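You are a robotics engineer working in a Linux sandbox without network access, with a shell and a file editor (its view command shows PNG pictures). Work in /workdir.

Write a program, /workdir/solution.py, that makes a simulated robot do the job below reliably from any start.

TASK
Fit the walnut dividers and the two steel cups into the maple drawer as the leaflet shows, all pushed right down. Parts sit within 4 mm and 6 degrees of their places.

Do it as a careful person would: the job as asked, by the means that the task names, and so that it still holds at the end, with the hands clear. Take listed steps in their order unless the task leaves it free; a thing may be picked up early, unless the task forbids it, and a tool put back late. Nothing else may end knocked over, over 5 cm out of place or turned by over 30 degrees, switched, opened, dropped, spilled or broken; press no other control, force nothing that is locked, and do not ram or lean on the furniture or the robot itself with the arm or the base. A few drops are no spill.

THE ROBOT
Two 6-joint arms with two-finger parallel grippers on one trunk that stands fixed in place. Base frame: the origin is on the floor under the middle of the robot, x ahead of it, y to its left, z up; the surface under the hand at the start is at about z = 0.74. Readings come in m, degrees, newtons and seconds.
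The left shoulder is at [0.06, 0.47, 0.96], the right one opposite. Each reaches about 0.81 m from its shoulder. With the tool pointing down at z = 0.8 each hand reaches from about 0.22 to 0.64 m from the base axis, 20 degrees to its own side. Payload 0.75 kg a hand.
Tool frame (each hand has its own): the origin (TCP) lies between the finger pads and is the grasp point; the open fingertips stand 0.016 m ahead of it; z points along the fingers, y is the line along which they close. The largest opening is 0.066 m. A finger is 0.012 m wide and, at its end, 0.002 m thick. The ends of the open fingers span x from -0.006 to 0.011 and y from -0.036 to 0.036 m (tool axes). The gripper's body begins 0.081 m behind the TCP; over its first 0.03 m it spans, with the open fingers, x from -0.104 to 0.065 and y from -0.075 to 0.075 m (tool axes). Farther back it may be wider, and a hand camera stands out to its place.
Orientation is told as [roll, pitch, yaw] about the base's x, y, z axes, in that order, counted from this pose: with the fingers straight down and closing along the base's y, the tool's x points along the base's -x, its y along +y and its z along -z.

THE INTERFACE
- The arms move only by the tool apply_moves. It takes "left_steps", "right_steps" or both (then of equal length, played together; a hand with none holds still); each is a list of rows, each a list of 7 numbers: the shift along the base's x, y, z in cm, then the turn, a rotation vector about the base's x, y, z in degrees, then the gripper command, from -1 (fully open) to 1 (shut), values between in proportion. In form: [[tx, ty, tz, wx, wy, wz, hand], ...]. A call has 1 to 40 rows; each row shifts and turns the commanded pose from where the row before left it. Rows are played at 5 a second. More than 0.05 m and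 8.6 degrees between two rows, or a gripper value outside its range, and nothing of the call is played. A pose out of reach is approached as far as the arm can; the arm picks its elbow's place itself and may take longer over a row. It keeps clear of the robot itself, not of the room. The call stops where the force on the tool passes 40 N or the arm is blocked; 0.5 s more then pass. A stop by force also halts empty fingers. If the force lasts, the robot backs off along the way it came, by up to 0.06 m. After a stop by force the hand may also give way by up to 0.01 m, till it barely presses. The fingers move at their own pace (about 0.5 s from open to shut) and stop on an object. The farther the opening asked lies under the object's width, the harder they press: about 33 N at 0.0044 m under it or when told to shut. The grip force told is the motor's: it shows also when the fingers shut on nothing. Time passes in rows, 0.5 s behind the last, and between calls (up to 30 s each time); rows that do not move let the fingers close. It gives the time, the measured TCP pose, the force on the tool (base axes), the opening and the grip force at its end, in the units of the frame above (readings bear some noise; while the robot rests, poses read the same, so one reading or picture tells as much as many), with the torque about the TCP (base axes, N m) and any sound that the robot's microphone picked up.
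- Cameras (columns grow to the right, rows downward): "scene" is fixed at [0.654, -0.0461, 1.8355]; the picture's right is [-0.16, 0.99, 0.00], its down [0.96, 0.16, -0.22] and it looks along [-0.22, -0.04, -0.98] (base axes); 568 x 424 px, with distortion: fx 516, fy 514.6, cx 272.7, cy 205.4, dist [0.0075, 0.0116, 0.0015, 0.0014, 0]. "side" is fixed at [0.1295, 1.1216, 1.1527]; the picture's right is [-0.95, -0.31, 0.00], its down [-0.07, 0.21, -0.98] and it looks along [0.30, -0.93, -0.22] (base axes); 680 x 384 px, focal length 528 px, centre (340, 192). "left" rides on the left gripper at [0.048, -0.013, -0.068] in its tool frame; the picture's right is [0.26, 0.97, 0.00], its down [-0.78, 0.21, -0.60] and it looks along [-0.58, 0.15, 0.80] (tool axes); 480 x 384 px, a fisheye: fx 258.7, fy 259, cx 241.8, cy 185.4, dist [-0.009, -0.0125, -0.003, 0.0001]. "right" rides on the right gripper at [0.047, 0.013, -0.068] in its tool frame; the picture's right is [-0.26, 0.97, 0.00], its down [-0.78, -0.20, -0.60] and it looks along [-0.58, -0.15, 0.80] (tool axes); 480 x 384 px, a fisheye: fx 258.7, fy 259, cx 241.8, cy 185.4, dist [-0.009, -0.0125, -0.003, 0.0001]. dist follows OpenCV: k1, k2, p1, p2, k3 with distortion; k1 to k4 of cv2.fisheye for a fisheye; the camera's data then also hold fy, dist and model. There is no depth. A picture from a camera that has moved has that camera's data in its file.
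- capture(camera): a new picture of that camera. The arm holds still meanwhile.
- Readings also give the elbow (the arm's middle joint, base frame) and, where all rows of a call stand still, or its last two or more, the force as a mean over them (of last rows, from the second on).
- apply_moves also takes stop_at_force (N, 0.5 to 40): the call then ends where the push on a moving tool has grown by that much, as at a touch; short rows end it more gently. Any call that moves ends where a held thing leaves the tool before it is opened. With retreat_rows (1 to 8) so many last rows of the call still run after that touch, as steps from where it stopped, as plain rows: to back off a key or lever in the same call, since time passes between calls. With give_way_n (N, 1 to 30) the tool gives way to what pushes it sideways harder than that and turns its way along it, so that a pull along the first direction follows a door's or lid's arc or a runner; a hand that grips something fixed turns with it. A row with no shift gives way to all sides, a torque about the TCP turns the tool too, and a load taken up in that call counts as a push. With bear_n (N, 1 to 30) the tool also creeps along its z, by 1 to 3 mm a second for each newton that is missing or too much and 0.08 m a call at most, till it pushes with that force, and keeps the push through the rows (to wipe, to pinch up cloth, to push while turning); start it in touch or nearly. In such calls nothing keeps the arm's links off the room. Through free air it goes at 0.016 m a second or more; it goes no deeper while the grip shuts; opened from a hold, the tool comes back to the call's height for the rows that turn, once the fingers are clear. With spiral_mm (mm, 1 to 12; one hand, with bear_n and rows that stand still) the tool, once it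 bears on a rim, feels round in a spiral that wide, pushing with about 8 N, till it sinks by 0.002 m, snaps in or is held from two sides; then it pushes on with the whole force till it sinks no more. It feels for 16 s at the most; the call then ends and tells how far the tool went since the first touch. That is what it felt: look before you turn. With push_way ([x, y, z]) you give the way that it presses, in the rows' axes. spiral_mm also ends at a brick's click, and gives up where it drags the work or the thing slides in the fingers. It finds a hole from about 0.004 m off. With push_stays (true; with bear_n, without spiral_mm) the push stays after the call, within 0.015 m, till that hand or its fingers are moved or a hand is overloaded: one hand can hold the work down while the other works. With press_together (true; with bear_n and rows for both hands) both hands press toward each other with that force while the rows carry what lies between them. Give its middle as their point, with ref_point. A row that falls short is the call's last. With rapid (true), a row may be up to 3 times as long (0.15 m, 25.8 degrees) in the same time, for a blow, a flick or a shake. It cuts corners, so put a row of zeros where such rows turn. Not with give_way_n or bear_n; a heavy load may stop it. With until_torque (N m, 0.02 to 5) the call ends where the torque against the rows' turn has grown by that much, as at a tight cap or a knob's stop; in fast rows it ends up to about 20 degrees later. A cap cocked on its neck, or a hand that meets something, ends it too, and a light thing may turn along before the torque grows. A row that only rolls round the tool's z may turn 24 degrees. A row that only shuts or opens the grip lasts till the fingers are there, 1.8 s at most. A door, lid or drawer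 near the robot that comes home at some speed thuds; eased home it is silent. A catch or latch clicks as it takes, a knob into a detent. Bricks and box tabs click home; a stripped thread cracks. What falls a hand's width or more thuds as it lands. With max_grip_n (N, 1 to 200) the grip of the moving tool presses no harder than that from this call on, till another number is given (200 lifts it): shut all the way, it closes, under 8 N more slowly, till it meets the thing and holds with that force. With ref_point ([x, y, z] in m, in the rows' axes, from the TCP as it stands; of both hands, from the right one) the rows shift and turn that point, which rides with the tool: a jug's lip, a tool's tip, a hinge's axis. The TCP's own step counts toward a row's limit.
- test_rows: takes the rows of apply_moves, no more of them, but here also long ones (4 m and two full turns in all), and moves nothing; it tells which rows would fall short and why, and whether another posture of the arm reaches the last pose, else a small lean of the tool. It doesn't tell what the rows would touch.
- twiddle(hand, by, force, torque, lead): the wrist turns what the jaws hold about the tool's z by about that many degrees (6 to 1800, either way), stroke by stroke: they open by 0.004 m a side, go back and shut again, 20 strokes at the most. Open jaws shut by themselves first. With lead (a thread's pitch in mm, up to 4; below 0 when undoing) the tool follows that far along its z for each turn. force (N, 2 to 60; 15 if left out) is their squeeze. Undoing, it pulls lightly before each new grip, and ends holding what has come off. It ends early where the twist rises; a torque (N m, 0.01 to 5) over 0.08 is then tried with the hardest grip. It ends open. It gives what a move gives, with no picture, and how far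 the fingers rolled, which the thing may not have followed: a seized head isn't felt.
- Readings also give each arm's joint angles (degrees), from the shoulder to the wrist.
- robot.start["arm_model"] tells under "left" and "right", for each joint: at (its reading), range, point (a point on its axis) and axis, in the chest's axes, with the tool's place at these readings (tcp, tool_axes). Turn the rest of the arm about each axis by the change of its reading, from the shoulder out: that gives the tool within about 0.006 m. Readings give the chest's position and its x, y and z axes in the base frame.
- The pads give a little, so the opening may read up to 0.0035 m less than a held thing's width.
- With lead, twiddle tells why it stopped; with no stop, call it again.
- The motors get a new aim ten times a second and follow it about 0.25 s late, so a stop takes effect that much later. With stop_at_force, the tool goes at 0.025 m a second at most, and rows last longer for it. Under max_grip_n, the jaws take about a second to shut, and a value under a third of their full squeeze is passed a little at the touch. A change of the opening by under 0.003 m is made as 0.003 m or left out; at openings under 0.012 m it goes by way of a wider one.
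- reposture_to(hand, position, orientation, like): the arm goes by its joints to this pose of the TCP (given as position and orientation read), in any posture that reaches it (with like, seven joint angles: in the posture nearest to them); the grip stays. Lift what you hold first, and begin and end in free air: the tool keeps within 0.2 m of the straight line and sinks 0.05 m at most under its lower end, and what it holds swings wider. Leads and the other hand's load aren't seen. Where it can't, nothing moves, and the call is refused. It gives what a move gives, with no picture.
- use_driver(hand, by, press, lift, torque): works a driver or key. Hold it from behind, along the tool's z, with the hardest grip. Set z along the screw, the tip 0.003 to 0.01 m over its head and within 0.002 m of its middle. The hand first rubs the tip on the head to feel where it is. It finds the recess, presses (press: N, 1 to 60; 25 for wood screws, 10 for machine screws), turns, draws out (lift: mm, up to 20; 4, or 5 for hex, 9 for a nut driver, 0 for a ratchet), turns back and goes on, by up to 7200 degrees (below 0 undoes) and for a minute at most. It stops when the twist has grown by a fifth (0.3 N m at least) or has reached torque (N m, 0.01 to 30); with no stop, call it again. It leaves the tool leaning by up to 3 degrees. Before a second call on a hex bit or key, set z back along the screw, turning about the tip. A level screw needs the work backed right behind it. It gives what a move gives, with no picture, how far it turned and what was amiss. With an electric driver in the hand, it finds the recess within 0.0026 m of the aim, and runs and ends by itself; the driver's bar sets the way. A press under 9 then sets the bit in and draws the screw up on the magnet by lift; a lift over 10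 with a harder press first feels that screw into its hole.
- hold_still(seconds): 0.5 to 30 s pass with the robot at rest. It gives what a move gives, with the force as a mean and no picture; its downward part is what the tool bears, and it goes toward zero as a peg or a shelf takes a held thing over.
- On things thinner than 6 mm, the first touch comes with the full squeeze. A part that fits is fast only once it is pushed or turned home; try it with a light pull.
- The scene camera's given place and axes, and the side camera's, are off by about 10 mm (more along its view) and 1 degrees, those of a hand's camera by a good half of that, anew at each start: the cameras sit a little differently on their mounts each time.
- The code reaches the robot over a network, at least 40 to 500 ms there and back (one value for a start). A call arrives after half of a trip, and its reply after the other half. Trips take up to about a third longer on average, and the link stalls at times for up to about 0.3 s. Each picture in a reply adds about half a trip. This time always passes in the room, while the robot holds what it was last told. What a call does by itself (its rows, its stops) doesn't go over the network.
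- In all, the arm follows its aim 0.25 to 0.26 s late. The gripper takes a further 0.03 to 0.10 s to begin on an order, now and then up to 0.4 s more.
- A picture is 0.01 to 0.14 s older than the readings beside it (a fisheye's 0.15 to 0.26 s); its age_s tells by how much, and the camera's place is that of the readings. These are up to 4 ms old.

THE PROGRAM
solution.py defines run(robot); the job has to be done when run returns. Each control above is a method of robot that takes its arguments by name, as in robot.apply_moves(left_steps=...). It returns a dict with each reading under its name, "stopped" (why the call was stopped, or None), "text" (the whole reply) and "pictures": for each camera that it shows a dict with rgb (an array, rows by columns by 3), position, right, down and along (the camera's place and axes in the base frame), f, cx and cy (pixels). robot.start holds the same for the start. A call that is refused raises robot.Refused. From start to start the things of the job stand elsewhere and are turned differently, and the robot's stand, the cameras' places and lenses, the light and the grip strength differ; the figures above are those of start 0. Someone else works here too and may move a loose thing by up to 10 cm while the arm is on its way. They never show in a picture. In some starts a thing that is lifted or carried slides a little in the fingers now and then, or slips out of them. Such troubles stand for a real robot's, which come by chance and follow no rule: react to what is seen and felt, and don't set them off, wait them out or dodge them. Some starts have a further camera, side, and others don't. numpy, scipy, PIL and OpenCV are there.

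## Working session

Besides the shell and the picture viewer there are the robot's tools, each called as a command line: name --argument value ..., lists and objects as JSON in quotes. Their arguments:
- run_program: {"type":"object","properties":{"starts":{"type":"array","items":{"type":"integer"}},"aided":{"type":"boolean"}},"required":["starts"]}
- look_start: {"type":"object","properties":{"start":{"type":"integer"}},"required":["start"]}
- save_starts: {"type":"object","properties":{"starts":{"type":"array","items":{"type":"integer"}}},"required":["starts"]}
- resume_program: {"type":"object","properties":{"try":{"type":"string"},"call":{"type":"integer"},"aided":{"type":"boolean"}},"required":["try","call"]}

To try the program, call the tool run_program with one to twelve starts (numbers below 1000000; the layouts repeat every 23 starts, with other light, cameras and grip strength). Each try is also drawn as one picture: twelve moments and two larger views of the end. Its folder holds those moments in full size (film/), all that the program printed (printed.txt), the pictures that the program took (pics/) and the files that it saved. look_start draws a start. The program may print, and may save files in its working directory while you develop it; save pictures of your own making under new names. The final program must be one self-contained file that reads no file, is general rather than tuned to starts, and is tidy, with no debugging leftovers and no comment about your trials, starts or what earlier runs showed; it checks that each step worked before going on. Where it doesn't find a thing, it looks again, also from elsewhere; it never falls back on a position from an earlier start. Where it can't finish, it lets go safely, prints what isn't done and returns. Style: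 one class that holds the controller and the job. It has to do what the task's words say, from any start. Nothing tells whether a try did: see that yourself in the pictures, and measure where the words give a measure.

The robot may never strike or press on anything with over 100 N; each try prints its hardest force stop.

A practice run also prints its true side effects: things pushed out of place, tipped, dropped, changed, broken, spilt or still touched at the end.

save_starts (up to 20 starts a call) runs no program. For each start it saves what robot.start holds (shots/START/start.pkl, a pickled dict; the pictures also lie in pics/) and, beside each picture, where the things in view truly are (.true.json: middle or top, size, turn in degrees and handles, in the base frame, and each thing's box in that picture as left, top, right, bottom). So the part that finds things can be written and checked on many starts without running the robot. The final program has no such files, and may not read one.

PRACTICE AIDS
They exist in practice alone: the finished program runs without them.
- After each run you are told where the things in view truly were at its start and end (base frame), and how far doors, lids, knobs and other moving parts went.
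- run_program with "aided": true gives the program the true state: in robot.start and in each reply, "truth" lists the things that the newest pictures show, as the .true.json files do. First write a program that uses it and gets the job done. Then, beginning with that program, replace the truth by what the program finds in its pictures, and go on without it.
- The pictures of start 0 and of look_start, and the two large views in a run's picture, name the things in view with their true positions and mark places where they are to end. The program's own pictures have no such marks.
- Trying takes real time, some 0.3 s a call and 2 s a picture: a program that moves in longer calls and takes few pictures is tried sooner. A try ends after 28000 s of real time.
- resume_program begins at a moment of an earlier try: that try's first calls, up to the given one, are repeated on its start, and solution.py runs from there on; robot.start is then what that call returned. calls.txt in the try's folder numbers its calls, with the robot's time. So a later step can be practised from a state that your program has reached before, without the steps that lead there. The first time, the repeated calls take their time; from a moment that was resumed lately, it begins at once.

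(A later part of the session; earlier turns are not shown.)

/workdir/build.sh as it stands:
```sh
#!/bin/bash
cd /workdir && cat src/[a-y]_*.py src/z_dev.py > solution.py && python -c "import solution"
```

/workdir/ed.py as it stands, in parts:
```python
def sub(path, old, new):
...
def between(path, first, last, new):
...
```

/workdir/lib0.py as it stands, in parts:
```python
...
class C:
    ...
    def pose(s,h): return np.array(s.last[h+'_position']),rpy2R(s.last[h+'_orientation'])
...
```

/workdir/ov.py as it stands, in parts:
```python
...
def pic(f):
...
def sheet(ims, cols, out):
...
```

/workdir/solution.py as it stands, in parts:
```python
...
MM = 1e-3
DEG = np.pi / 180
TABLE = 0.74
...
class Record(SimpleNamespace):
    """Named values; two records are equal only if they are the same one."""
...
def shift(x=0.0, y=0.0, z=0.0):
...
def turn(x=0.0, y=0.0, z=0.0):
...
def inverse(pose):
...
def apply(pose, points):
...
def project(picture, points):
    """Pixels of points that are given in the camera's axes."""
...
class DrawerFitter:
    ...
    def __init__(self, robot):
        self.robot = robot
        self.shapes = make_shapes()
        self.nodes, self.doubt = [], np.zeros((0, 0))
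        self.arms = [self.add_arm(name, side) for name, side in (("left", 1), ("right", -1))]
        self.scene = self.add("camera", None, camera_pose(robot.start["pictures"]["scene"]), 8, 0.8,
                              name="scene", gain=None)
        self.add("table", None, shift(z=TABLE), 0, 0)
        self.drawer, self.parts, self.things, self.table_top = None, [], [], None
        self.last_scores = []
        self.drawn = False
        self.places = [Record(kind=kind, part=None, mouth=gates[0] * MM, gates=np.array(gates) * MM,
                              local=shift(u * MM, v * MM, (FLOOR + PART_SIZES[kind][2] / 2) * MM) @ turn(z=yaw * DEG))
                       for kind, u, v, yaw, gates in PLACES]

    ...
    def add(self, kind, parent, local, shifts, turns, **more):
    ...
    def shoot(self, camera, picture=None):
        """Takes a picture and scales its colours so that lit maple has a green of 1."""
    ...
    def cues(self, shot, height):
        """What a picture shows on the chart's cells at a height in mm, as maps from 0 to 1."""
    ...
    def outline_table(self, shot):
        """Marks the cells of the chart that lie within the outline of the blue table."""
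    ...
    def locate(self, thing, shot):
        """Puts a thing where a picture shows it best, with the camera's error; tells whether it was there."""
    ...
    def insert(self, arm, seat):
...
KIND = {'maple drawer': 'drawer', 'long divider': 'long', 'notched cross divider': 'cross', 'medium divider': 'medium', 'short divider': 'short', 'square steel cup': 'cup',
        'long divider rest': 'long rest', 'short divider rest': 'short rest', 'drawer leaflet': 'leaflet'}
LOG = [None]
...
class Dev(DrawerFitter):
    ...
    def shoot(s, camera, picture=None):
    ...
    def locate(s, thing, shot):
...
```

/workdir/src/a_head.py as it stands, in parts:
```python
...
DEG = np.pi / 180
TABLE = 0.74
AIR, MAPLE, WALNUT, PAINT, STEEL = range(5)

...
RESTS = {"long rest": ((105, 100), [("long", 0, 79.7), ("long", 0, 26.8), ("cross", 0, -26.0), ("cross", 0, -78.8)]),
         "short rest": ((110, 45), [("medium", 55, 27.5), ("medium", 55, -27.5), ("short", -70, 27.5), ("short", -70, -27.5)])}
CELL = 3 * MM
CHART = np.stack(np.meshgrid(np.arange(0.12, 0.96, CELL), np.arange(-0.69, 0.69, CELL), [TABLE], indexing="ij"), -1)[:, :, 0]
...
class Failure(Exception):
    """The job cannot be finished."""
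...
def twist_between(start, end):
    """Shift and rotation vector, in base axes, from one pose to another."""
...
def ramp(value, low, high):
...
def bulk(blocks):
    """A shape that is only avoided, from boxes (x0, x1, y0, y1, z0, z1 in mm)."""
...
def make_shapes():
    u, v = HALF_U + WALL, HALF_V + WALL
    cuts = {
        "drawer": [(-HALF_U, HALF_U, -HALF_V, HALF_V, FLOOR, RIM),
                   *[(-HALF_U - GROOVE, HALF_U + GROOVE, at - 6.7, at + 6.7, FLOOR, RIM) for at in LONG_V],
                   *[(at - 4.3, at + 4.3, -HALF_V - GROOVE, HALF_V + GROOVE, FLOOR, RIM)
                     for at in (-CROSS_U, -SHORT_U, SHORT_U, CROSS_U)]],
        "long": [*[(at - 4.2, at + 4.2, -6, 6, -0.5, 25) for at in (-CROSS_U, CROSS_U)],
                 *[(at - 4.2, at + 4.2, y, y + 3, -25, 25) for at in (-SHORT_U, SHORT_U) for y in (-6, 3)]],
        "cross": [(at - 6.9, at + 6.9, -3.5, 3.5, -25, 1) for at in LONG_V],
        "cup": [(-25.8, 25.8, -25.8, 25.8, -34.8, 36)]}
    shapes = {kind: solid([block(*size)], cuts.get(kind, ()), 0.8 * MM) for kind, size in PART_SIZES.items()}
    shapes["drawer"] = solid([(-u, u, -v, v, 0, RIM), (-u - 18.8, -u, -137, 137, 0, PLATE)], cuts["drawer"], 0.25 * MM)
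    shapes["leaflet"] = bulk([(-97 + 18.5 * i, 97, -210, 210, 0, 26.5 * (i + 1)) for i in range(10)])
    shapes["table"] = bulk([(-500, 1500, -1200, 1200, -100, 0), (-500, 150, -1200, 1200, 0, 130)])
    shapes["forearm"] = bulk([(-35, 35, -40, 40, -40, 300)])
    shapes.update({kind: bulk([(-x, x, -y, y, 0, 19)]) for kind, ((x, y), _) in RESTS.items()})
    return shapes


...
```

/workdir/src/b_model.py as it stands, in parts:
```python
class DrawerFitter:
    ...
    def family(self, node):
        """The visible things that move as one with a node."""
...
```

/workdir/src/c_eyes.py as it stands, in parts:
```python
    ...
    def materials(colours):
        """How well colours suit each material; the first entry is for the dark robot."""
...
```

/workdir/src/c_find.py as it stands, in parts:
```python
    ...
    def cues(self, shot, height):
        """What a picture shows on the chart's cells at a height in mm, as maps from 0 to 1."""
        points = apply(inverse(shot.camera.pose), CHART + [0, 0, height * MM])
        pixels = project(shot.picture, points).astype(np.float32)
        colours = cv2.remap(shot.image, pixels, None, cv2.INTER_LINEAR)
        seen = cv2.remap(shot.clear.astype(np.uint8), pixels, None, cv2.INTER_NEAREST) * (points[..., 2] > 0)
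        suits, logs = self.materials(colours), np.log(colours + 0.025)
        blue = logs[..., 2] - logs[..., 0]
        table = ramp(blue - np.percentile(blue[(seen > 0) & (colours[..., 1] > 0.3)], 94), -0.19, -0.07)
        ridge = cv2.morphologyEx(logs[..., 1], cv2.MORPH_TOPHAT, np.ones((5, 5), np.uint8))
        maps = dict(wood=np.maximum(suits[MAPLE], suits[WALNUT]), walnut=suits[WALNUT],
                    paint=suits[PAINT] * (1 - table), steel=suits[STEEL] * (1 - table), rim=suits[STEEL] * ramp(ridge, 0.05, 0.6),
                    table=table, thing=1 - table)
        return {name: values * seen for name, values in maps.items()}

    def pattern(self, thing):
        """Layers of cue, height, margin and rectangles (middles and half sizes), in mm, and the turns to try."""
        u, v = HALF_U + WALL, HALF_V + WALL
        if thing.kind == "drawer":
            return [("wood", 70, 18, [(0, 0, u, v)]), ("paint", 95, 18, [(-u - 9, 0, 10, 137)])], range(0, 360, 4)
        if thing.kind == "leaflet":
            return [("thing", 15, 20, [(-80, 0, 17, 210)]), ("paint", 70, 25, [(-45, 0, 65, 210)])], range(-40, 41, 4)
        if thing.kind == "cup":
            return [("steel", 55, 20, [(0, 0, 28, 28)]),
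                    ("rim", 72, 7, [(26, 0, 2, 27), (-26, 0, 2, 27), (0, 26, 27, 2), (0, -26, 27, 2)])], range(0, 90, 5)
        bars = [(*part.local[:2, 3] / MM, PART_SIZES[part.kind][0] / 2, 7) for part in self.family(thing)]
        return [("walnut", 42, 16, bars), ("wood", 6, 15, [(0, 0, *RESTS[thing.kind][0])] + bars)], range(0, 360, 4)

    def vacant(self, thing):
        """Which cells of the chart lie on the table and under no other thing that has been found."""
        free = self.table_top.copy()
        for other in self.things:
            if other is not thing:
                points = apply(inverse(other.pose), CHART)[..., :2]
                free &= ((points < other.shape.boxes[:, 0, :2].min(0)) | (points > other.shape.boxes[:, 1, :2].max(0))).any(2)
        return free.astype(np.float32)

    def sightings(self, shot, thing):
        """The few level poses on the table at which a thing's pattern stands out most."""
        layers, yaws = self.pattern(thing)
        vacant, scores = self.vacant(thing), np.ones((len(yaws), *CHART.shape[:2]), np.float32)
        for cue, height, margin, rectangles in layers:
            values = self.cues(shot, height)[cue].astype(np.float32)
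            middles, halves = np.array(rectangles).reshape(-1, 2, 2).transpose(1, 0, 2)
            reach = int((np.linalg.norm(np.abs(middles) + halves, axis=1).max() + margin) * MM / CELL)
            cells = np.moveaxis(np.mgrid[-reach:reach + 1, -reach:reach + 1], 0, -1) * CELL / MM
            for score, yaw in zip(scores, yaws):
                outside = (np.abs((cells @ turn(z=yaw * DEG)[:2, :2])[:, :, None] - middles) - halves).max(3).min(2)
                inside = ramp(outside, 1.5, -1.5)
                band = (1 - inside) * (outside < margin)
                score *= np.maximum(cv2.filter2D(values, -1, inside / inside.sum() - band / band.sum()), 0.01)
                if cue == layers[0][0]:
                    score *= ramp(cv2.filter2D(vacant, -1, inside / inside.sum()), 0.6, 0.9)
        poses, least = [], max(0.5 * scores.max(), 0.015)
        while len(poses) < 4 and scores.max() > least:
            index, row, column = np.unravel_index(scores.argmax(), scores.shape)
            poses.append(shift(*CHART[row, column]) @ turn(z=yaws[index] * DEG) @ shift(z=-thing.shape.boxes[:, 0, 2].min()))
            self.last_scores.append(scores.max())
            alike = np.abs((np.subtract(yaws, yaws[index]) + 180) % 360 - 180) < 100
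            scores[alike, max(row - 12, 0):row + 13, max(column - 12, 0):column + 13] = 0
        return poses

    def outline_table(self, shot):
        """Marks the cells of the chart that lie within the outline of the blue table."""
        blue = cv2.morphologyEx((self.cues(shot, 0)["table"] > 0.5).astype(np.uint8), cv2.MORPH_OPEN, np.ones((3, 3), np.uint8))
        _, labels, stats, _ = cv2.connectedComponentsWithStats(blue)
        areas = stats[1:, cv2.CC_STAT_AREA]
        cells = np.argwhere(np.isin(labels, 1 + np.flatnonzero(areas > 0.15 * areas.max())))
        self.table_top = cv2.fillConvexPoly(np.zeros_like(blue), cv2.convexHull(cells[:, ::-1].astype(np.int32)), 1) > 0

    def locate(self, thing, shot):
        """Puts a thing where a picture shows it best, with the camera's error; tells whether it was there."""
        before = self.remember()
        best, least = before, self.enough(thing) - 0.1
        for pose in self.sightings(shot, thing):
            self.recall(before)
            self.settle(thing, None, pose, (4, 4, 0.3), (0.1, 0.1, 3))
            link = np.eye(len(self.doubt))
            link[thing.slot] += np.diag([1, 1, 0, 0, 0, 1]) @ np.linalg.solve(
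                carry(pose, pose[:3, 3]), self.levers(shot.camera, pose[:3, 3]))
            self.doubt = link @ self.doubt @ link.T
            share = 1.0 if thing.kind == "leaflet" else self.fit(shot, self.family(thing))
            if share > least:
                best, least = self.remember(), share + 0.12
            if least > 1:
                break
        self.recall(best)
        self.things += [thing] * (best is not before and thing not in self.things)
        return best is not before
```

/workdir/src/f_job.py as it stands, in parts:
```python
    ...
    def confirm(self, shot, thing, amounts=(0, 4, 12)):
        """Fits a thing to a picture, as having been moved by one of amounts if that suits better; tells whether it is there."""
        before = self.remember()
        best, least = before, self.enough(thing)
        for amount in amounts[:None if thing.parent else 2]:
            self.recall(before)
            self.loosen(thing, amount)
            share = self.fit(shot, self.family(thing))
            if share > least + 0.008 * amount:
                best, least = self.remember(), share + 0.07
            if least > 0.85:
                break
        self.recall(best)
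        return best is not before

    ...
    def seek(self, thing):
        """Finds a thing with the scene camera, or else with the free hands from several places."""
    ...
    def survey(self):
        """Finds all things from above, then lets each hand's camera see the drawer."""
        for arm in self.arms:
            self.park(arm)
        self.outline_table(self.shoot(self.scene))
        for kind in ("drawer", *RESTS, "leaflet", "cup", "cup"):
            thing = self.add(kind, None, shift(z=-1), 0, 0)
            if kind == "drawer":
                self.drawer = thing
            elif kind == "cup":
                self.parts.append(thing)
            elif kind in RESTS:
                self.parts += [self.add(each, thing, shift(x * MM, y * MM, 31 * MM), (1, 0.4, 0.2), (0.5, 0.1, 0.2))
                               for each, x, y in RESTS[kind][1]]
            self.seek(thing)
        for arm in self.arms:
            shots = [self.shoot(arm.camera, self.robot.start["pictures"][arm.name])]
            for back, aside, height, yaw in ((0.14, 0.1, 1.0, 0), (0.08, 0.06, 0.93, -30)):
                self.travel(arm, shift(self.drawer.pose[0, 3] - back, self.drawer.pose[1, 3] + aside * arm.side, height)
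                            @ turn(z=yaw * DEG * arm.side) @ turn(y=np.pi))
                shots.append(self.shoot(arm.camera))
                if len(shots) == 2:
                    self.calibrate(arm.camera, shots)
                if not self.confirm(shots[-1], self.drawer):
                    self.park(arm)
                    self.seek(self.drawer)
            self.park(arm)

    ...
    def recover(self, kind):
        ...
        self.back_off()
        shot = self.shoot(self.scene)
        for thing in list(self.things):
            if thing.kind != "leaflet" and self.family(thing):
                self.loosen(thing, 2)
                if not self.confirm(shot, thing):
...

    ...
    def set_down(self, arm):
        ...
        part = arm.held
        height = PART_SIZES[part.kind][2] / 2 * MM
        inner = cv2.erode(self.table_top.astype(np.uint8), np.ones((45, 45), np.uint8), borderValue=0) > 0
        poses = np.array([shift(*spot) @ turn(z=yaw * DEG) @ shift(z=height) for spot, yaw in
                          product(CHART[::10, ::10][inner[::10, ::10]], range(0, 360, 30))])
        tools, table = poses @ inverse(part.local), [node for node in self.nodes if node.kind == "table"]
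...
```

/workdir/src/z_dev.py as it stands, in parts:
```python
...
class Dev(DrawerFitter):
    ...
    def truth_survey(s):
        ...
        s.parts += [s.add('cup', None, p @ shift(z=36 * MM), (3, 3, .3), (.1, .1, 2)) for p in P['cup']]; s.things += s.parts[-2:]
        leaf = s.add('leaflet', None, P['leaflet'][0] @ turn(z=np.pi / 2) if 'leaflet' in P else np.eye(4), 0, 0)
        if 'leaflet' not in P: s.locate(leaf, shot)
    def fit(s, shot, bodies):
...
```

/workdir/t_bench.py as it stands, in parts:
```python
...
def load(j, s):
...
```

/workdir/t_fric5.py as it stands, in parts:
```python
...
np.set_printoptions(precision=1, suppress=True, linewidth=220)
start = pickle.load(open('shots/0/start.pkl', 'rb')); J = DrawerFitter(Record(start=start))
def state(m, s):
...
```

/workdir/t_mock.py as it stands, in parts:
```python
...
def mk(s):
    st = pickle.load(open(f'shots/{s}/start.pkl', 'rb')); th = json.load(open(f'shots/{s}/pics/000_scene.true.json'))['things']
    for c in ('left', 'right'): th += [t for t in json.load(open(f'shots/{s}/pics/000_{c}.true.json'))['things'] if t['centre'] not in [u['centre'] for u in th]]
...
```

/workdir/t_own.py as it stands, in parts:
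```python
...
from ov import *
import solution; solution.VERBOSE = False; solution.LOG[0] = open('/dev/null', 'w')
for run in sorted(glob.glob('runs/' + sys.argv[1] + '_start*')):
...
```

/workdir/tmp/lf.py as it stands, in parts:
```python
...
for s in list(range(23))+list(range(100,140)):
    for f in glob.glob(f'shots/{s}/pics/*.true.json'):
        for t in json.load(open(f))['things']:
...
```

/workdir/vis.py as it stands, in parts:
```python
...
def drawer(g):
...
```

View /workdir/tmp/m.png

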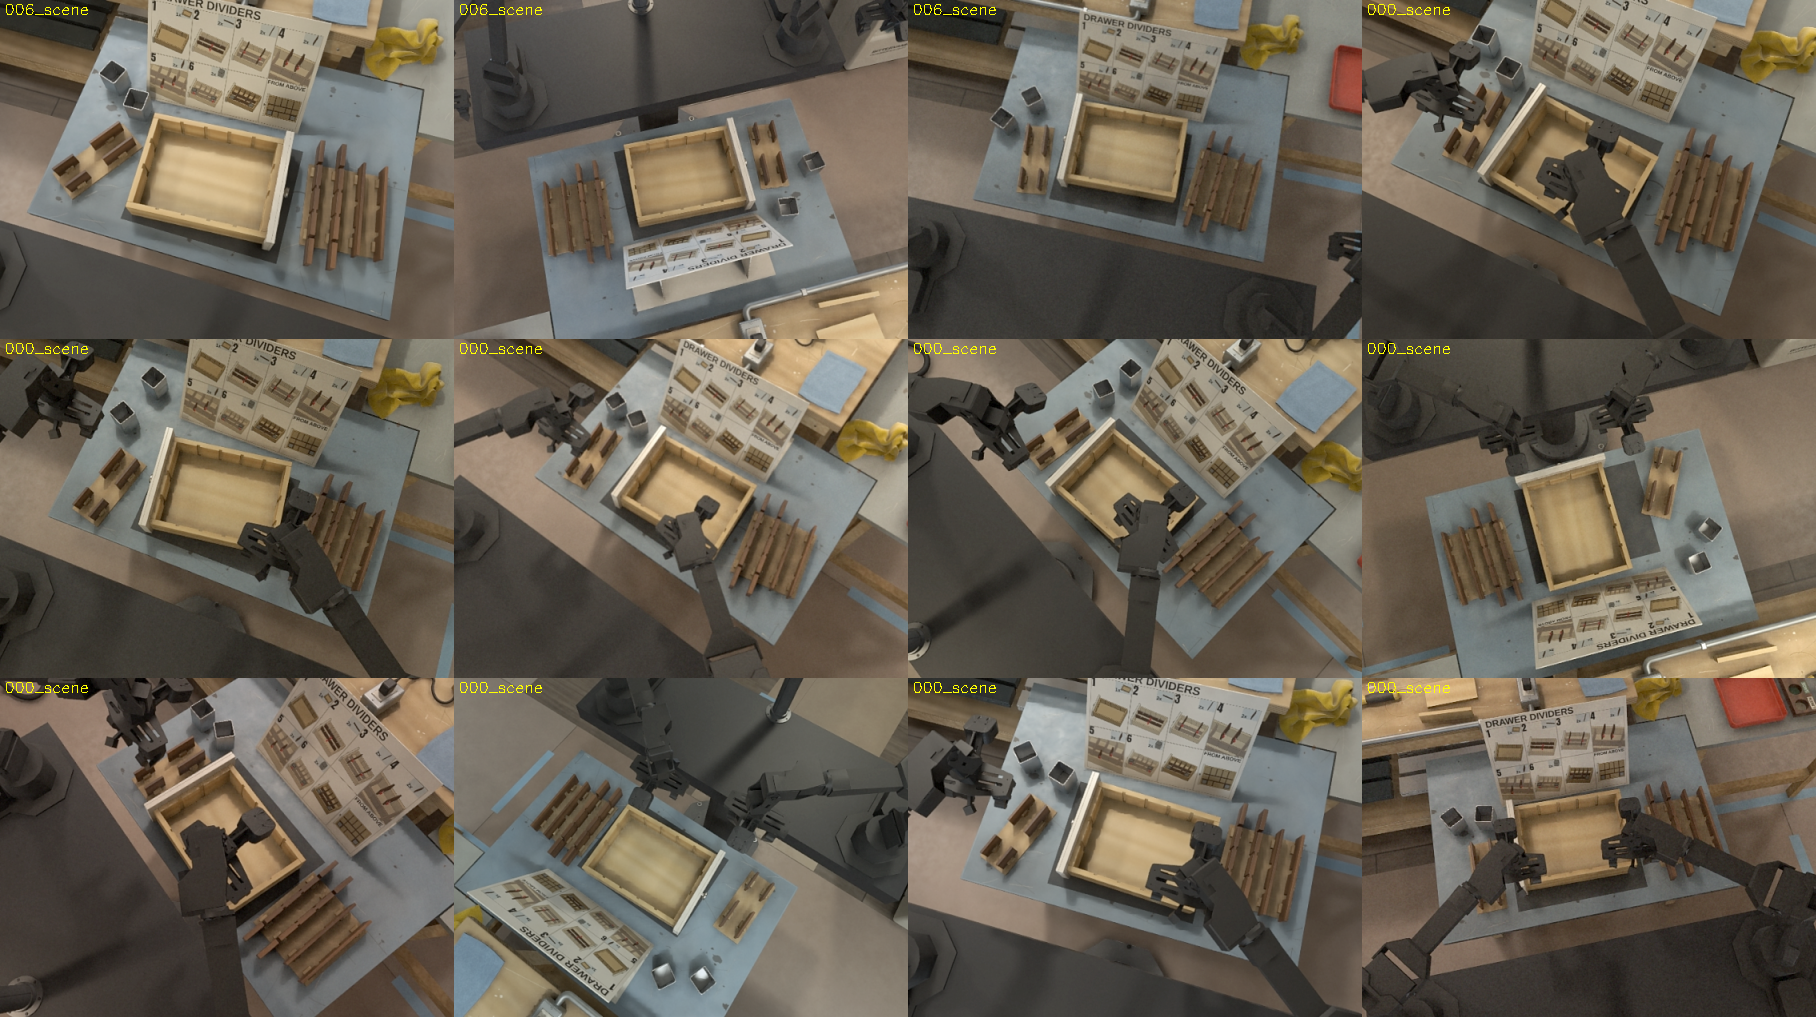

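```bash
cd /workdir; export OMP_NUM_THREADS=1 OPENBLAS_NUM_THREADS=1; cat > t_set.py <<'E'
"""scene pictures with the layout's truth"""
import json, glob, pickle, re, io, contextlib
from ov import *
import solution; solution.VERBOSE = False; solution.LOG[0] = open('/dev/null', 'w')
L = {}
for s in list(range(23)) + list(range(100, 140)):
    for f in glob.glob(f'shots/{s}/pics/*.true.json'):
        for t in json.load(open(f))['things']: L.setdefault(s, {}).setdefault(KIND.get(t['name']), {})[tuple(np.round(t['centre'], 2))] = t
def truth(s):
    P = {}
    for k in sorted(L, key=lambda k: k != s):
        if k % 23 == s % 23:
            for kind, d in L[k].items():
                if len(d) > len(P.get(kind, [])): P[kind] = [shift(*t['centre'][:2], TABLE) @ turn(z=t['yaw'] * DEG) for t in d.values()]
    return P
def cases(runs=True, shots=True):
    st0 = pickle.load(open('shots/0/start.pkl', 'rb'))
    if runs:
        for r in sorted(glob.glob('runs/01[0-9]_start*') + glob.glob('runs/02[0-9]_start*')):
            fs = sorted(glob.glob(r + '/pics/*_scene.png'))
            if len(fs) > 1:
                p = pic(fs[1]); yield r[5:].replace('start', ''), int(r.split('start')[1]), {**st0, 'pictures': {**st0['pictures'], 'scene': p}}
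    if shots:
        for s in sorted(L): yield str(s), s, pickle.load(open(f'shots/{s}/start.pkl', 'rb'))
E
cat > tmp/a.py <<'E'
import sys; sys.path.insert(0,'.')
from t_set import *
print([t for s in L for t in L[s].get('leaflet',{}).values()][0])
ims=[]
for name,s,st in cases():
    if name not in ('012_52','012_53','012_54','102','111','114','117','118'): continue
    j=Dev(Record(start=st)); shot=j.shoot(j.scene, st['pictures']['scene']); P=truth(s)
    im=cv2.resize(st['pictures']['scene']['rgb'],None,fx=1,fy=1)
    j.outline_table(shot); j.drawer=j.add('drawer',None,shift(z=-1),0,0); j.locate(j.drawer,shot)
    if 'leaflet' in P:
        fix=j.drawer.pose@inverse(P['drawer'][0]@shift(.018))
        lf=fix@P['leaflet'][0]@turn(z=np.pi/2)
        for x0,x1,c in((-97,40,(255,0,0)),(-97,88,(0,255,0))):
            pts=np.array([(x0,-210,0),(x0,210,0),(x1,210,265),(x1,-210,265)])*MM
            cv2.polylines(im,[project(shot.picture,apply(inverse(j.scene.pose)@lf,pts)).astype('i4')],True,c,1)
    t=j.cues(shot,0)['table']
    m=cv2.resize((np.dstack([t,t,np.maximum(t,.5*j.table_top)])*255).astype('u1')[::-1,::-1],(im.shape[1],int(im.shape[1]*280/460)))
    ims.append(cv2.resize(np.vstack([im,m]),None,fx=.75,fy=.75))
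sheet(ims,4,'tmp/ov.png')
E
python3 tmp/a.py
```

```text
{'name': 'drawer leaflet', 'centre': [0.751, 0.036, 0.873], 'size': [0.42, 0.193, 0.265], 'yaw': -87.0, 'tilt': 0, 'foot_top_z': [0.74, 1.005], 'box': [-24, 191, 170, 381]}
```

View /workdir/tmp/ov.png

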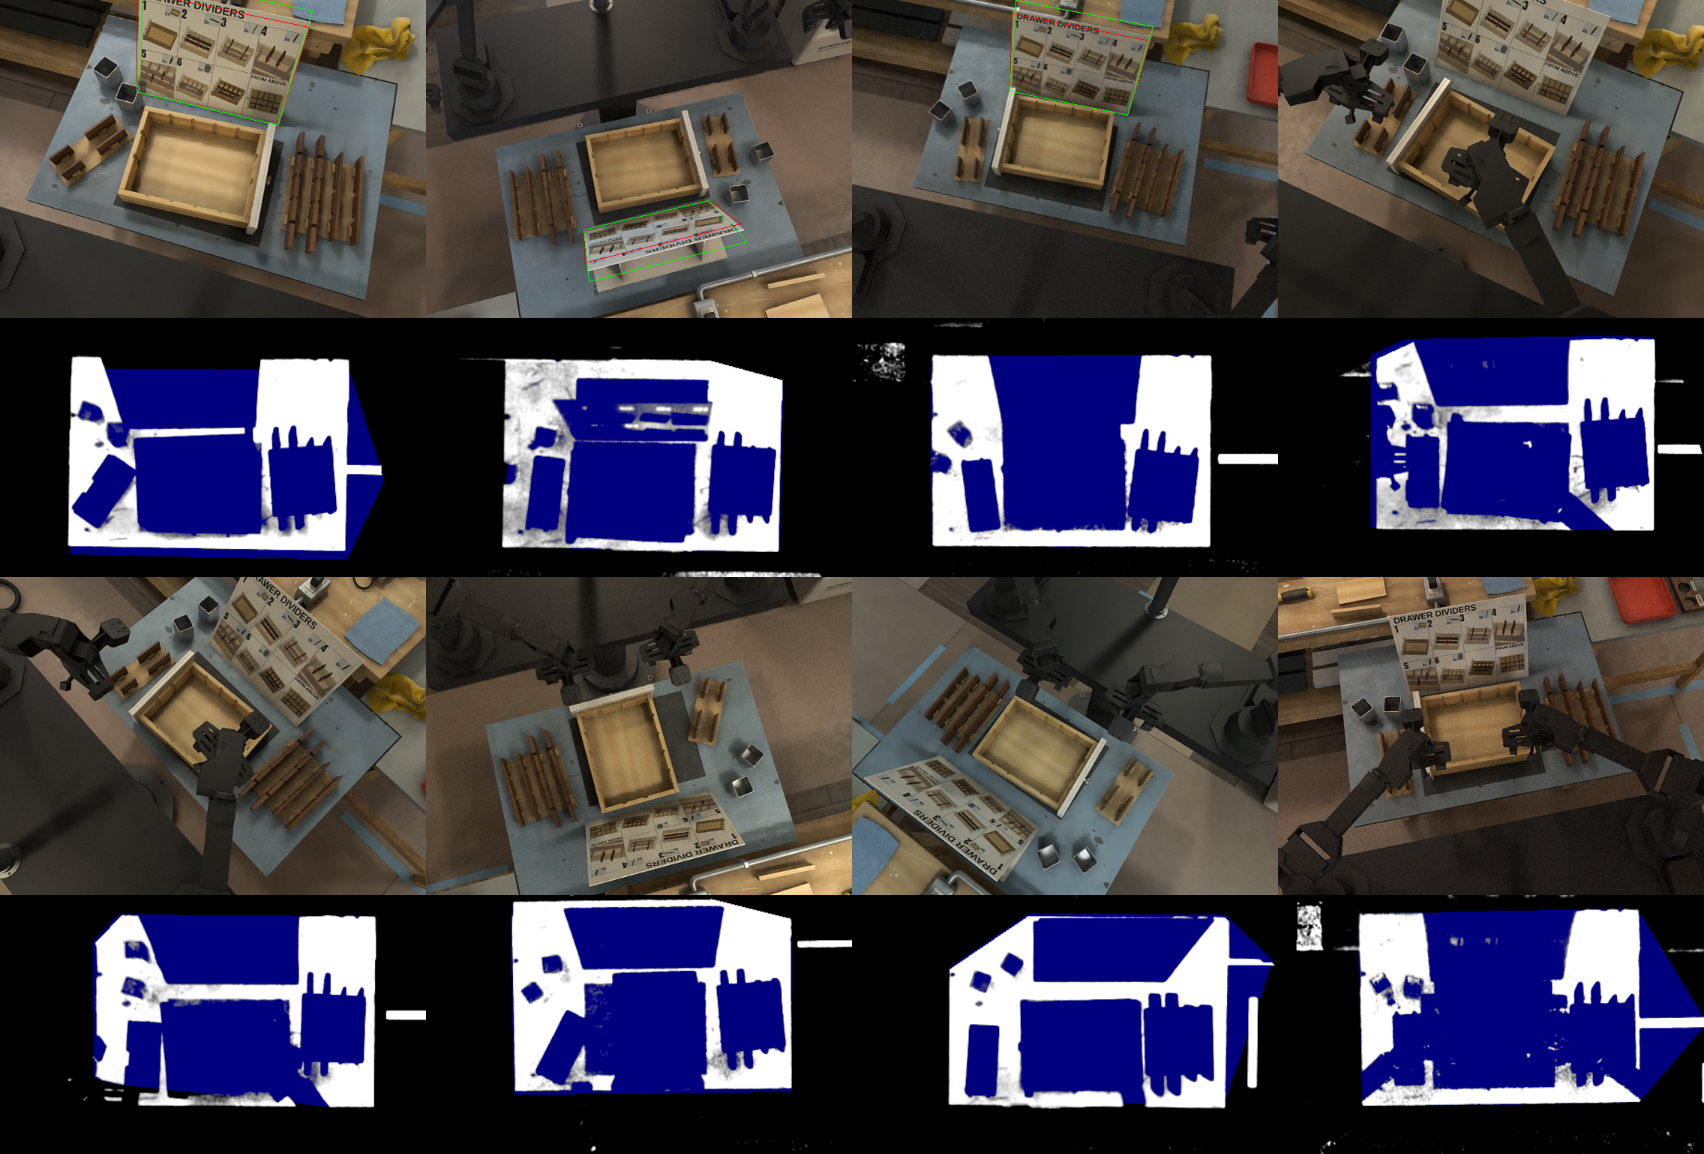

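```bash
cd /workdir; export OMP_NUM_THREADS=1 OPENBLAS_NUM_THREADS=1; cat ed.py; cp -r src src_012; cat > tmp/e.py <<'E'
import sys; sys.path.insert(0,'.')
from ed import *
sub('c_find', '''        if thing.kind == "leaflet":
            return [("thing", 15, 20, [(-80, 0, 17, 210)]), ("paint", 70, 25, [(-45, 0, 65, 210)])], range(-40, 41, 4)
''', '')
sub('c_find', '''                    table=table, thing=1 - table)''', '''                    table=table)''')
s=open('src/c_find.py').read()
a=s.index('    def vacant('); b=s.index('    def sightings(')
s=s[:a]+'''    def vacant(self, shot, thing, height):
        """Which cells of the chart, at a height in mm, lie over the table and are seen clear of the other things."""
        back, free = inverse(shot.camera.pose), np.ones(shot.clear.shape, np.float32)
        for other in self.things:
            for body in {other, *self.family(other)} - {thing}:
                corners = apply(back @ body.pose, np.array([corner for box in body.shape.boxes for corner in product(*box.T)]))
                cv2.fillConvexPoly(free, cv2.convexHull(project(shot.picture, corners).astype(np.int32)), float(other is thing))
        pixels = project(shot.picture, apply(back, CHART + [0, 0, height * MM])).astype(np.float32)
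        return cv2.remap(free, pixels, None, cv2.INTER_NEAREST) * self.on_table(CHART, -20 * MM)

    def on_table(self, points, margin):
        low, high = self.table_top
        return ((points[..., :2] > low + margin) & (points[..., :2] < high - margin)).all(-1)

'''+s[b:]
s=s.replace('vacant, scores = self.vacant(thing), np','vacant, scores = self.vacant(shot, thing, layers[0][1]), np').replace('0.6, 0.9)','0.5, 0.85)')
a=s.index('    def outline_table('); b=s.index('    def locate(')
s=s[:a]+'''    def outline_table(self, shot):
        """Takes the table's corners from the broad blue patches in a picture."""
        blue = cv2.morphologyEx((self.cues(shot, 0)["table"] > 0.4).astype(np.uint8), cv2.MORPH_OPEN, np.ones((13, 13), np.uint8),
                                borderValue=0)
        if not blue.any():
            raise Failure("the table was not found")
        self.table_top = np.percentile(CHART[blue > 0, :2], (0.2, 99.8), axis=0)

    def place_leaflet(self, shot):
        """Stands the leaflet beyond the drawer, where its outline parts paper from the rest most clearly."""
        corners = np.array([(55, -210, 265), (-97, -210, 0), (-97, 210, 0), (55, 210, 265)]) * MM
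        border, middle = np.linspace(corners, np.roll(corners, 1, 0), 16).reshape(-1, 3), corners.mean(0)
        points = np.vstack([middle + (border - middle) * scale for scale in (0.94, 0.975, 1.025, 1.06)])
        poses = np.array([shift(*self.drawer.pose[:2, 3], TABLE) @ shift(x, y) @ turn(z=yaw * DEG) for x, y, yaw in
                          product(np.arange(0.22, 0.42, 0.008), np.arange(-0.25, 0.25, 0.01), range(-9, 10, 3))])
        seen = inverse(shot.camera.pose) @ poses
        pixels = project(shot.picture, points @ seen[:, :3, :3].transpose(0, 2, 1) + seen[:, None, :3, 3]).astype(np.float32)
        paper = cv2.remap(self.materials(shot.image)[PAINT], pixels, None, cv2.INTER_NEAREST, borderMode=cv2.BORDER_REPLICATE)
        scores = paper @ np.repeat([1, -1], len(points) // 2)
        self.last_scores = [scores.max() / len(points) * 2]
        self.things.append(self.add("leaflet", None, poses[scores.argmax()], 0, 0))

'''+s[b:]
s=s.replace('share = 1.0 if thing.kind == "leaflet" else self.fit(','share = self.fit(')
open('src/c_find.py','w').write(s)
sub('a_head','bulk([(-97 + 18.5 * i, 97, -210, 210, 0, 26.5 * (i + 1)) for i in range(10)])','bulk([(-97 + 15.2 * i, 97 - 4 * i, -210, 210, 0, 26.5 * (i + 1)) for i in range(10)])')
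sub('f_job','''        self.outline_table(self.shoot(self.scene))
        for kind in ("drawer", *RESTS, "leaflet", "cup", "cup"):''','''        shot = self.shoot(self.scene)
        self.outline_table(shot)
        for kind in ("drawer", *RESTS, "cup", "cup"):''')
sub('f_job','''            self.seek(thing)
        for arm in self.arms:
            shots''','''            self.seek(thing)
            if kind == "drawer":
                self.place_leaflet(shot)
        for arm in self.arms:
            shots''')
sub('f_job','''        inner = cv2.erode(self.table_top.astype(np.uint8), np.ones((45, 45), np.uint8), borderValue=0) > 0
''','''        spots = CHART[::10, ::10]
''')
sub('f_job','product(CHART[::10, ::10][inner[::10, ::10]], range','product(spots[self.on_table(spots, 65 * MM)], range')
sub('z_dev',"""        leaf = s.add('leaflet', None, P['leaflet'][0] @ turn(z=np.pi / 2) if 'leaflet' in P else np.eye(4), 0, 0)
        if 'leaflet' not in P: s.locate(leaf, shot)""","        s.place_leaflet(shot)")
E
python3 tmp/e.py; ./build.sh; cat > t_find.py <<'E'
from t_set import *
import sys, time
sel = sys.argv[1:]
for name, s, st in cases():
    if sel and not (name in sel or sel[0] == 'r' and '_' in name or sel[0] == 's' and '_' not in name): continue
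    j = Dev(Record(start=st)); shot = j.shoot(j.scene, st['pictures']['scene']); j.outline_table(shot); P = truth(s)
    out = []; bad = False; fix = np.eye(4)
    def err(kind, p):
        T = [fix @ q @ (shift(.018) if kind == 'drawer' else np.eye(4) if kind == 'cup' else turn(z=np.pi / 2)) for q in P.get(kind, [])]
        if not T: return None
        t = min(T, key=lambda t: np.linalg.norm(t[:2, 3] - p[:2, 3])); tw = twist_between(t, p); yaw = tw[5] / DEG
        return np.r_[tw[:2] / MM, (yaw + 45) % 90 - 45 if kind == 'cup' else yaw]
    for kind in ('drawer', 'long rest', 'short rest', 'cup', 'cup'):
        thing = j.add(kind, None, shift(z=-1), 0, 0)
        if kind == 'drawer': j.drawer = thing
        if kind == 'cup': j.parts.append(thing)
        if kind in RESTS: j.parts += [j.add(k, thing, shift(x * MM, y * MM, 31 * MM), (1, .4, .2), (.5, .1, .2)) for k, x, y in RESTS[kind][1]]
        j.last_scores = []; j.last_note = ''
        ok = j.locate(thing, shot); e = err(kind, thing.pose)
        wrong = ok and e is not None and (np.abs(e) > (45, 45, 12)).any()
        if kind == 'cup' or not ok or wrong: out.append(kind[:2] + ':' + ('%.2f' % j.last_scores[0] if j.last_scores else '') + ' ' + j.last_note + (' LOST' if not ok else ' WRONG(%.0f %.0f %.0f)' % tuple(e) if wrong else ''))
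        bad |= wrong or not ok
        if kind == 'drawer':
            fix = thing.pose @ inverse(P['drawer'][0] @ shift(.018))
            j.place_leaflet(shot); e = err('leaflet', j.things[-1].pose); out.append('lf %.2f' % j.last_scores[0] + ('(%.0f %.0f %.0f)' % tuple(e) if e is not None else ''))
            bad |= e is not None and (np.abs(e) > (20, 20, 5)).any()
    size = np.diff(j.table_top, axis=0)[0] / MM; bad |= abs(size - (605, 895)).max() > 45
    if bad or os.environ.get('V'): print(name, 'T%.0fx%.0f' % tuple(size), ' '.join(out), flush=True)
E
(V=1 python3 t_find.py r > tmp/r.txt 2>&1 &  python3 t_find.py s > tmp/s.txt 2>&1; wait); cat tmp/r.txt tmp/s.txt
```

```text
def sub(path, old, new):
    path = path if '/' in path or path.endswith('.py') else 'src/' + path + '.py'
    s = open(path).read(); assert s.count(old) == 1, (path, old, s.count(old)); open(path, 'w').write(s.replace(old, new))
def between(path, first, last, new):
    path = path if '/' in path or path.endswith('.py') else 'src/' + path + '.py'
    s = open(path).read(); assert s.count(first) == 1, (path, first, s.count(first)); a = s.index(first); b = s.index(last, a) if last else len(s)
    open(path, 'w').write(s[:a] + new + s[b:])
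010_0 T627x909 lf 0.72(-1 -6 -1) cu:0.18 0.74,0.64, cu:0.12 0.64,
010_11 T591x897 lf 0.59(-5 1 -0) cu:0.17 0.77, cu:0.07 0.76,
010_17 T600x879 lf 0.62(-2 -10 1) cu:0.24 0.68, cu:0.10 0.68,
010_2 T627x903 lf 0.61 cu:0.17 0.77, cu:0.09 0.50,
010_22 T609x885 lf 0.55 cu:0.10 0.65,0.73, cu:0.12 0.69,
010_6 T633x912 lf 0.43(-31 -9 4) cu:0.21 0.00, LOST cu:0.21 0.00, LOST
011_23 T627x912 lf 0.67(-1 -5 -1) cu:0.15 0.75,0.75, cu:0.10 0.75,
011_25 T615x969 lf 0.66 cu:0.04 0.82,0.78, cu:0.04 0.78,
011_29 T618x900 lf 0.51(0 -7 1) cu:0.19 0.83,0.60, cu:0.12 0.61,
011_34 T630x912 lf 0.60(-3 -2 1) cu:0.12 0.58,0.65, cu:0.06 0.65,0.43,0.29,0.26,
012_46 T612x897 lf 0.60(-0 0 -2) cu:0.21 0.69,0.62, cu:0.12 0.67,
012_47 T609x894 lf 0.59(-5 2 1) cu:0.16 0.75,0.61, cu:0.09 0.62,0.46,
012_49 T615x885 lf 0.60 cu:0.18 0.57,0.76, cu:0.19 0.59,
012_50 T624x906 lf 0.75(0 -1 -0) cu:0.13 0.61,0.73, cu:0.11 0.67,
012_51 T646x1104 lf 0.62 cu:0.15 0.70, cu:0.06 0.56,
012_52 T609x895 lf 0.49(-0 1 -0) cu:0.19 0.00,0.58, cu:0.21 0.00, LOST
012_53 T612x888 lf 0.43(-7 6 -2) cu:0.09 0.70, cu:0.03 0.78,
012_54 T615x897 lf 0.57(6 -5 1) cu:0.12 0.73,0.54, cu:0.08 0.54,
1 T648x1026 lf 0.56(-5 -3 3) cu:0.07 0.64,0.71, cu:0.05 0.71,0.32,0.47,
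6 T633x912 dr:0.25 0.36,0.33,0.15,0.24, LOST lf 0.16(253 515 92) lo:0.48 0.96, WRONG(786 -274 94) sh:0.09 0.91, WRONG(98 347 94) cu:0.18 0.80,0.79, WRONG(330 451 2) cu:0.10 0.80,0.34, WRONG(388 542 -18)
7 T639x921 lf 0.42(57 44 4) cu:0.05 0.63,0.83, cu:0.05 0.76,
8 T600x888 lf 0.55(-2 2 -0) cu:0.12 0.62, cu:0.04 0.63,0.60,0.00,0.00, WRONG(-243 -489 -45)
18 T609x894 lf 0.43(1 1 -2) cu:0.08 0.67, cu:0.03 0.00,0.00,0.00,0.00, LOST
100 T780x909 lf 0.50(-34 19 2) cu:0.07 0.62,0.00,0.75, cu:0.07 0.62,0.00,
105 T621x1014 lf 0.45 cu:0.12 0.59,0.70, cu:0.11 0.57,
106 T678x1020 lf 0.49(0 -1 1) cu:0.04 0.65,0.33,0.65, cu:0.04 0.33,0.65,0.00,
107 T612x1002 lf 0.45 cu:0.12 0.66, cu:0.06 0.65,
108 T669x1098 lf 0.57(1 4 -0) cu:0.17 0.78, cu:0.07 0.65,0.00,0.32,
110 T657x1122 lf 0.51(0 -1 -2) cu:0.02 0.61,0.64,0.35,0.00, cu:0.02 0.58,0.49,0.00, WRONG(278 269 -14)
112 T708x999 lf 0.44(8 5 5) cu:0.07 0.60,0.00, cu:0.04 0.00,0.00,0.00, LOST
113 T618x900 dr:0.19 0.16,0.33,0.23,0.48, LOST lf 0.24(272 433 84) lo:0.62 0.93, WRONG(802 -340 86) sh:0.07 0.87,0.16,0.00,0.00, WRONG(136 157 86) cu:0.13 0.80,0.81, WRONG(275 365 -24) cu:0.07 0.80,0.48, WRONG(262 455 -9)
118 T630x903 dr:0.24 0.35,0.41,0.26,0.39, LOST lf 0.18 lo:0.19 0.93, WRONG(158 -322 -91) sh:0.06 0.46,0.19,0.12,0.19, LOST cu:0.09 0.67,0.62,0.59, WRONG(899 146 2) cu:0.07 0.62,0.58, WRONG(906 245 42)
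122 T621x891 lf 0.63(32 1 0) cu:0.05 0.57,0.00, cu:0.03 0.00,0.54,0.00,0.48, WRONG(-290 -658 -27)
123 T630x912 dr:0.24 0.40,0.74,0.34,0.61, WRONG(-46 -23 -2) lf 0.61(30 -0 2) cu:0.03 0.35,0.24,0.46,0.00, WRONG(-292 -679 14) cu:0.02 0.00,0.43,0.00,0.00, WRONG(-251 -712 14)
124 T618x903 lf 0.62(-2 -7 3) cu:0.04 0.31,0.69,0.61, cu:0.04 0.42,0.52, WRONG(-65 -43 -20)
125 T633x1107 dr:0.27 0.39,0.42,0.42,0.31, LOST lf 0.20 lo:0.25 0.91, WRONG(195 -497 -96) sh:0.13 0.86,0.42,0.81,0.12, WRONG(737 251 -95) cu:0.09 0.56,0.00,0.60, WRONG(898 64 -6) cu:0.08 0.00,0.61, WRONG(961 173 2)
126 T624x903 dr:0.21 0.38,0.30,0.26,0.22, LOST lf 0.21(388 499 99) lo:0.34 0.95, WRONG(837 -353 98) sh:0.17 0.68,0.72,0.13, WRONG(212 346 98) cu:0.12 0.52,0.71, WRONG(300 629 7) cu:0.12 0.65, WRONG(339 504 10)
129 T651x954 lf 0.45(-7 2 2) cu:0.11 0.63,0.61, cu:0.07 0.64,0.28,
132 T621x891 lf 0.60(-2 -6 2) cu:0.13 0.59,0.44, cu:0.07 0.37, LOST
133 T624x912 dr:0.27 0.54,0.22,0.36,0.35, WRONG(38 -53 -90) lf 0.61(329 352 91) lo:0.62 0.93, WRONG(298 -212 90) sh:0.37 0.88,0.79, WRONG(-324 311 89) cu:0.04 0.00,0.81,0.00, WRONG(-208 465 -1) cu:0.05 0.00, LOST
135 T735x888 lf 0.45(-0 -4 2) cu:0.07 0.50,0.50,0.61,0.00, cu:0.07 0.55,0.61,0.00,0.66, WRONG(380 -221 19)
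136 T744x1023 lf 0.37(-2 3 1) cu:0.08 0.67,0.70, cu:0.07 0.69,0.08,
139 T642x1065 lf 0.70(3 -1 0) cu:0.11 0.76,0.00,0.62, cu:0.06 0.00,0.66,0.48,0.44,
```

```bash
cd /workdir; export OMP_NUM_THREADS=1 OPENBLAS_NUM_THREADS=1; python3 - <<'E'
from ed import *
sub('t_set.py',"'pictures': {**st0['pictures'], 'scene': p}}","'pictures': {**st0['pictures'], 'scene': p}, 'left_position': [.23, .57, 1.08], 'right_position': [.23, -.57, 1.08]}")
E
cat > tmp/a.py <<'E'
import sys; sys.path.insert(0,'.')
from t_set import *
ims=[]
for name,s,st in cases():
    if name not in sys.argv[1:]: continue
    j=Dev(Record(start=st)); shot=j.shoot(j.scene, st['pictures']['scene']); P=truth(s)
    im=st['pictures']['scene']['rgb']; j.outline_table(shot)
    t=j.cues(shot,0)['table']
    m=cv2.resize((np.dstack([t,t,np.maximum(t,.5*j.on_table(CHART,0))])*255).astype('u1')[::-1,::-1],(im.shape[1],int(im.shape[1]*280/460)))
    ims.append(cv2.resize(np.vstack([im,m]),None,fx=.6,fy=.6))
sheet(ims,5,'tmp/ov.png')
E
python3 tmp/a.py 012_51 011_25 110 100 136; V=1 python3 t_find.py 010_6 012_52
```

```text
010_6 T633x912 lf 0.45(-31 -9 4) cu:0.20 0.73,0.77, cu:0.10 0.73,
012_52 T609x895 lf 0.49(-0 1 -0) cu:0.19 0.73,0.70, cu:0.11 0.69,
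```

View /workdir/tmp/ov.png

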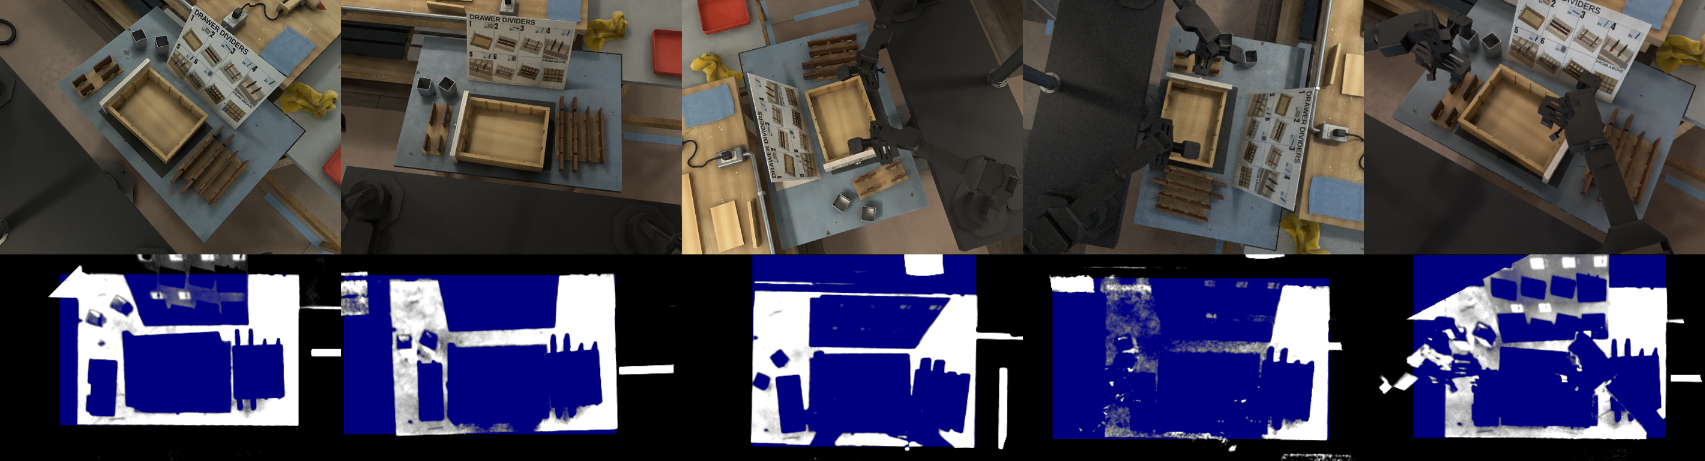

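```bash
cd /workdir; export OMP_NUM_THREADS=1 OPENBLAS_NUM_THREADS=1; cat > tmp/e.py <<'E'
import sys; sys.path.insert(0,'.')
from ed import *
between('c_find','    def outline_table(','    def place_leaflet(','''    def outline_table(self, shot):
        """Puts the table where its outline holds the most blue."""
        blue = cv2.boxFilter(self.cues(shot, 0)["table"] ** 2, -1, np.round(TABLE_SIZE[::-1] / CELL).astype(int), borderType=cv2.BORDER_CONSTANT)
        self.table_top = CHART.reshape(-1, 3)[blue.argmax(), :2] + np.outer((-0.5, 0.5), TABLE_SIZE)

''')
sub('a_head','TABLE = 0.74\n','TABLE, TABLE_SIZE = 0.74, np.array([0.61, 0.897])\n')
sub('c_find','''        blue = logs[..., 2] - logs[..., 0]
        table = ramp(blue - np.percentile(blue[(seen > 0) & (colours[..., 1] > 0.3)], 94), -0.19, -0.07)
''','''        blue = (logs[..., 2] - logs[..., 0]) * seen
        usual = np.percentile(blue[(seen > 0) & (colours[..., 1] > 0.3)], 94)
        nearby = cv2.blur(cv2.dilate(cv2.blur(blue, (7, 7)), np.ones((25, 25), np.uint8)), (15, 15))
        table = ramp(blue - np.clip(nearby, usual - 0.12, usual), -0.17, -0.06)
''')
s=open('t_find.py').read()
s=s.replace("    out = []; bad","""    if '_' not in name:
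        th = json.load(open(f'shots/{s}/pics/000_scene.true.json'))['things']
        if sum(t['name'] == 'square steel cup' for t in th) < 2: continue
    out = []; bad""").replace("        bad |= wrong or not ok\n","        bad |= wrong or not ok\n        if kind == 'drawer' and bad: break\n")
s=s.replace("size = np.diff(j.table_top, axis=0)[0] / MM; bad |= abs(size - (605, 895)).max() > 45","size = j.table_top[0] / MM")
open('t_find.py','w').write(s)
E
python3 tmp/e.py; ./build.sh; (V=1 python3 t_find.py r > tmp/r.txt 2>&1 &  python3 t_find.py s > tmp/s.txt 2>&1; wait); cat tmp/r.txt tmp/s.txt | grep -v "dr:"
```

```text
010_0 T262x-529 lf 0.72(-1 -6 -1) cu:0.19 0.72,0.64, cu:0.12 0.64,
010_11 T241x-445 lf 0.59(-5 1 -0) cu:0.17 0.75, cu:0.07 0.77,
010_17 T238x-580 lf 0.62(-2 -9 1) cu:0.26 0.64, cu:0.10 0.66,
010_2 T226x-532 lf 0.61 cu:0.18 0.68,0.57, cu:0.10 0.50,
010_22 T307x-478 lf 0.55 cu:0.11 0.65,0.73, cu:0.12 0.69,
010_6 T208x-424 lf 0.45(-31 -9 4) cu:0.22 0.73,0.77, cu:0.10 0.73,
011_23 T256x-556 lf 0.67(-1 -5 -1) cu:0.17 0.75,0.75, cu:0.09 0.75,
011_25 T265x-520 lf 0.67 cu:0.05 0.78,0.80, cu:0.04 0.80,
011_29 T205x-397 lf 0.52(0 -7 1) cu:0.17 0.82,0.59, cu:0.11 0.66,
011_34 T274x-397 lf 0.61(-3 -2 1) cu:0.12 0.63,0.63, cu:0.08 0.65,
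012_46 T271x-529 lf 0.59(-0 0 -2) cu:0.20 0.71,0.67, cu:0.12 0.67,
012_47 T247x-364 lf 0.59(-5 2 1) cu:0.16 0.76,0.61, cu:0.09 0.62,
012_49 T280x-487 lf 0.60 cu:0.19 0.55,0.76, cu:0.20 0.59,
012_50 T277x-430 lf 0.75(0 -1 -0) cu:0.13 0.67,0.67, cu:0.12 0.67,
012_51 T235x-421 lf 0.62 cu:0.16 0.68,0.70, cu:0.08 0.56,
012_52 T178x-442 lf 0.49(-0 1 -0) cu:0.19 0.73,0.70, cu:0.12 0.69,
012_53 T205x-469 lf 0.44(-7 -3 2) cu:0.10 0.72, cu:0.04 0.71,0.46,
012_54 T217x-466 lf 0.58(6 -5 0) cu:0.12 0.72,0.55, cu:0.08 0.55,
8 T118x-481 lf 0.55(-2 2 -0) cu:0.13 0.62, cu:0.06 0.00,0.63,0.60,0.00, WRONG(-243 -489 -45)
18 T208x-547 lf 0.43(1 1 -2) cu:0.08 0.67, cu:0.03 0.00,0.00,0.00,0.00, LOST
100 T190x-496 lf 0.50(-34 19 2) cu:0.07 0.62,0.75,0.00,0.40, cu:0.07 0.62,0.00,0.35,
110 T211x-544 lf 0.51(0 -1 -2) cu:0.06 0.63,0.00, cu:0.03 0.00,0.00,0.00, LOST
112 T205x-469 lf 0.44(8 5 5) cu:0.07 0.60,0.00,0.00,0.00, cu:0.04 0.00,0.00,0.00, LOST
122 T118x-460 lf 0.63(32 1 0) cu:0.05 0.57,0.34,0.00,0.60, cu:0.03 0.47,0.54,0.00,0.00, WRONG(-352 -687 -7)
124 T277x-505 lf 0.62(-2 -7 3) cu:0.05 0.69,0.45,0.61, cu:0.04 0.42,0.52, WRONG(-65 -43 -20)
132 T226x-580 lf 0.61(-2 -6 2) cu:0.13 0.61,0.38, cu:0.08 0.38, LOST
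```

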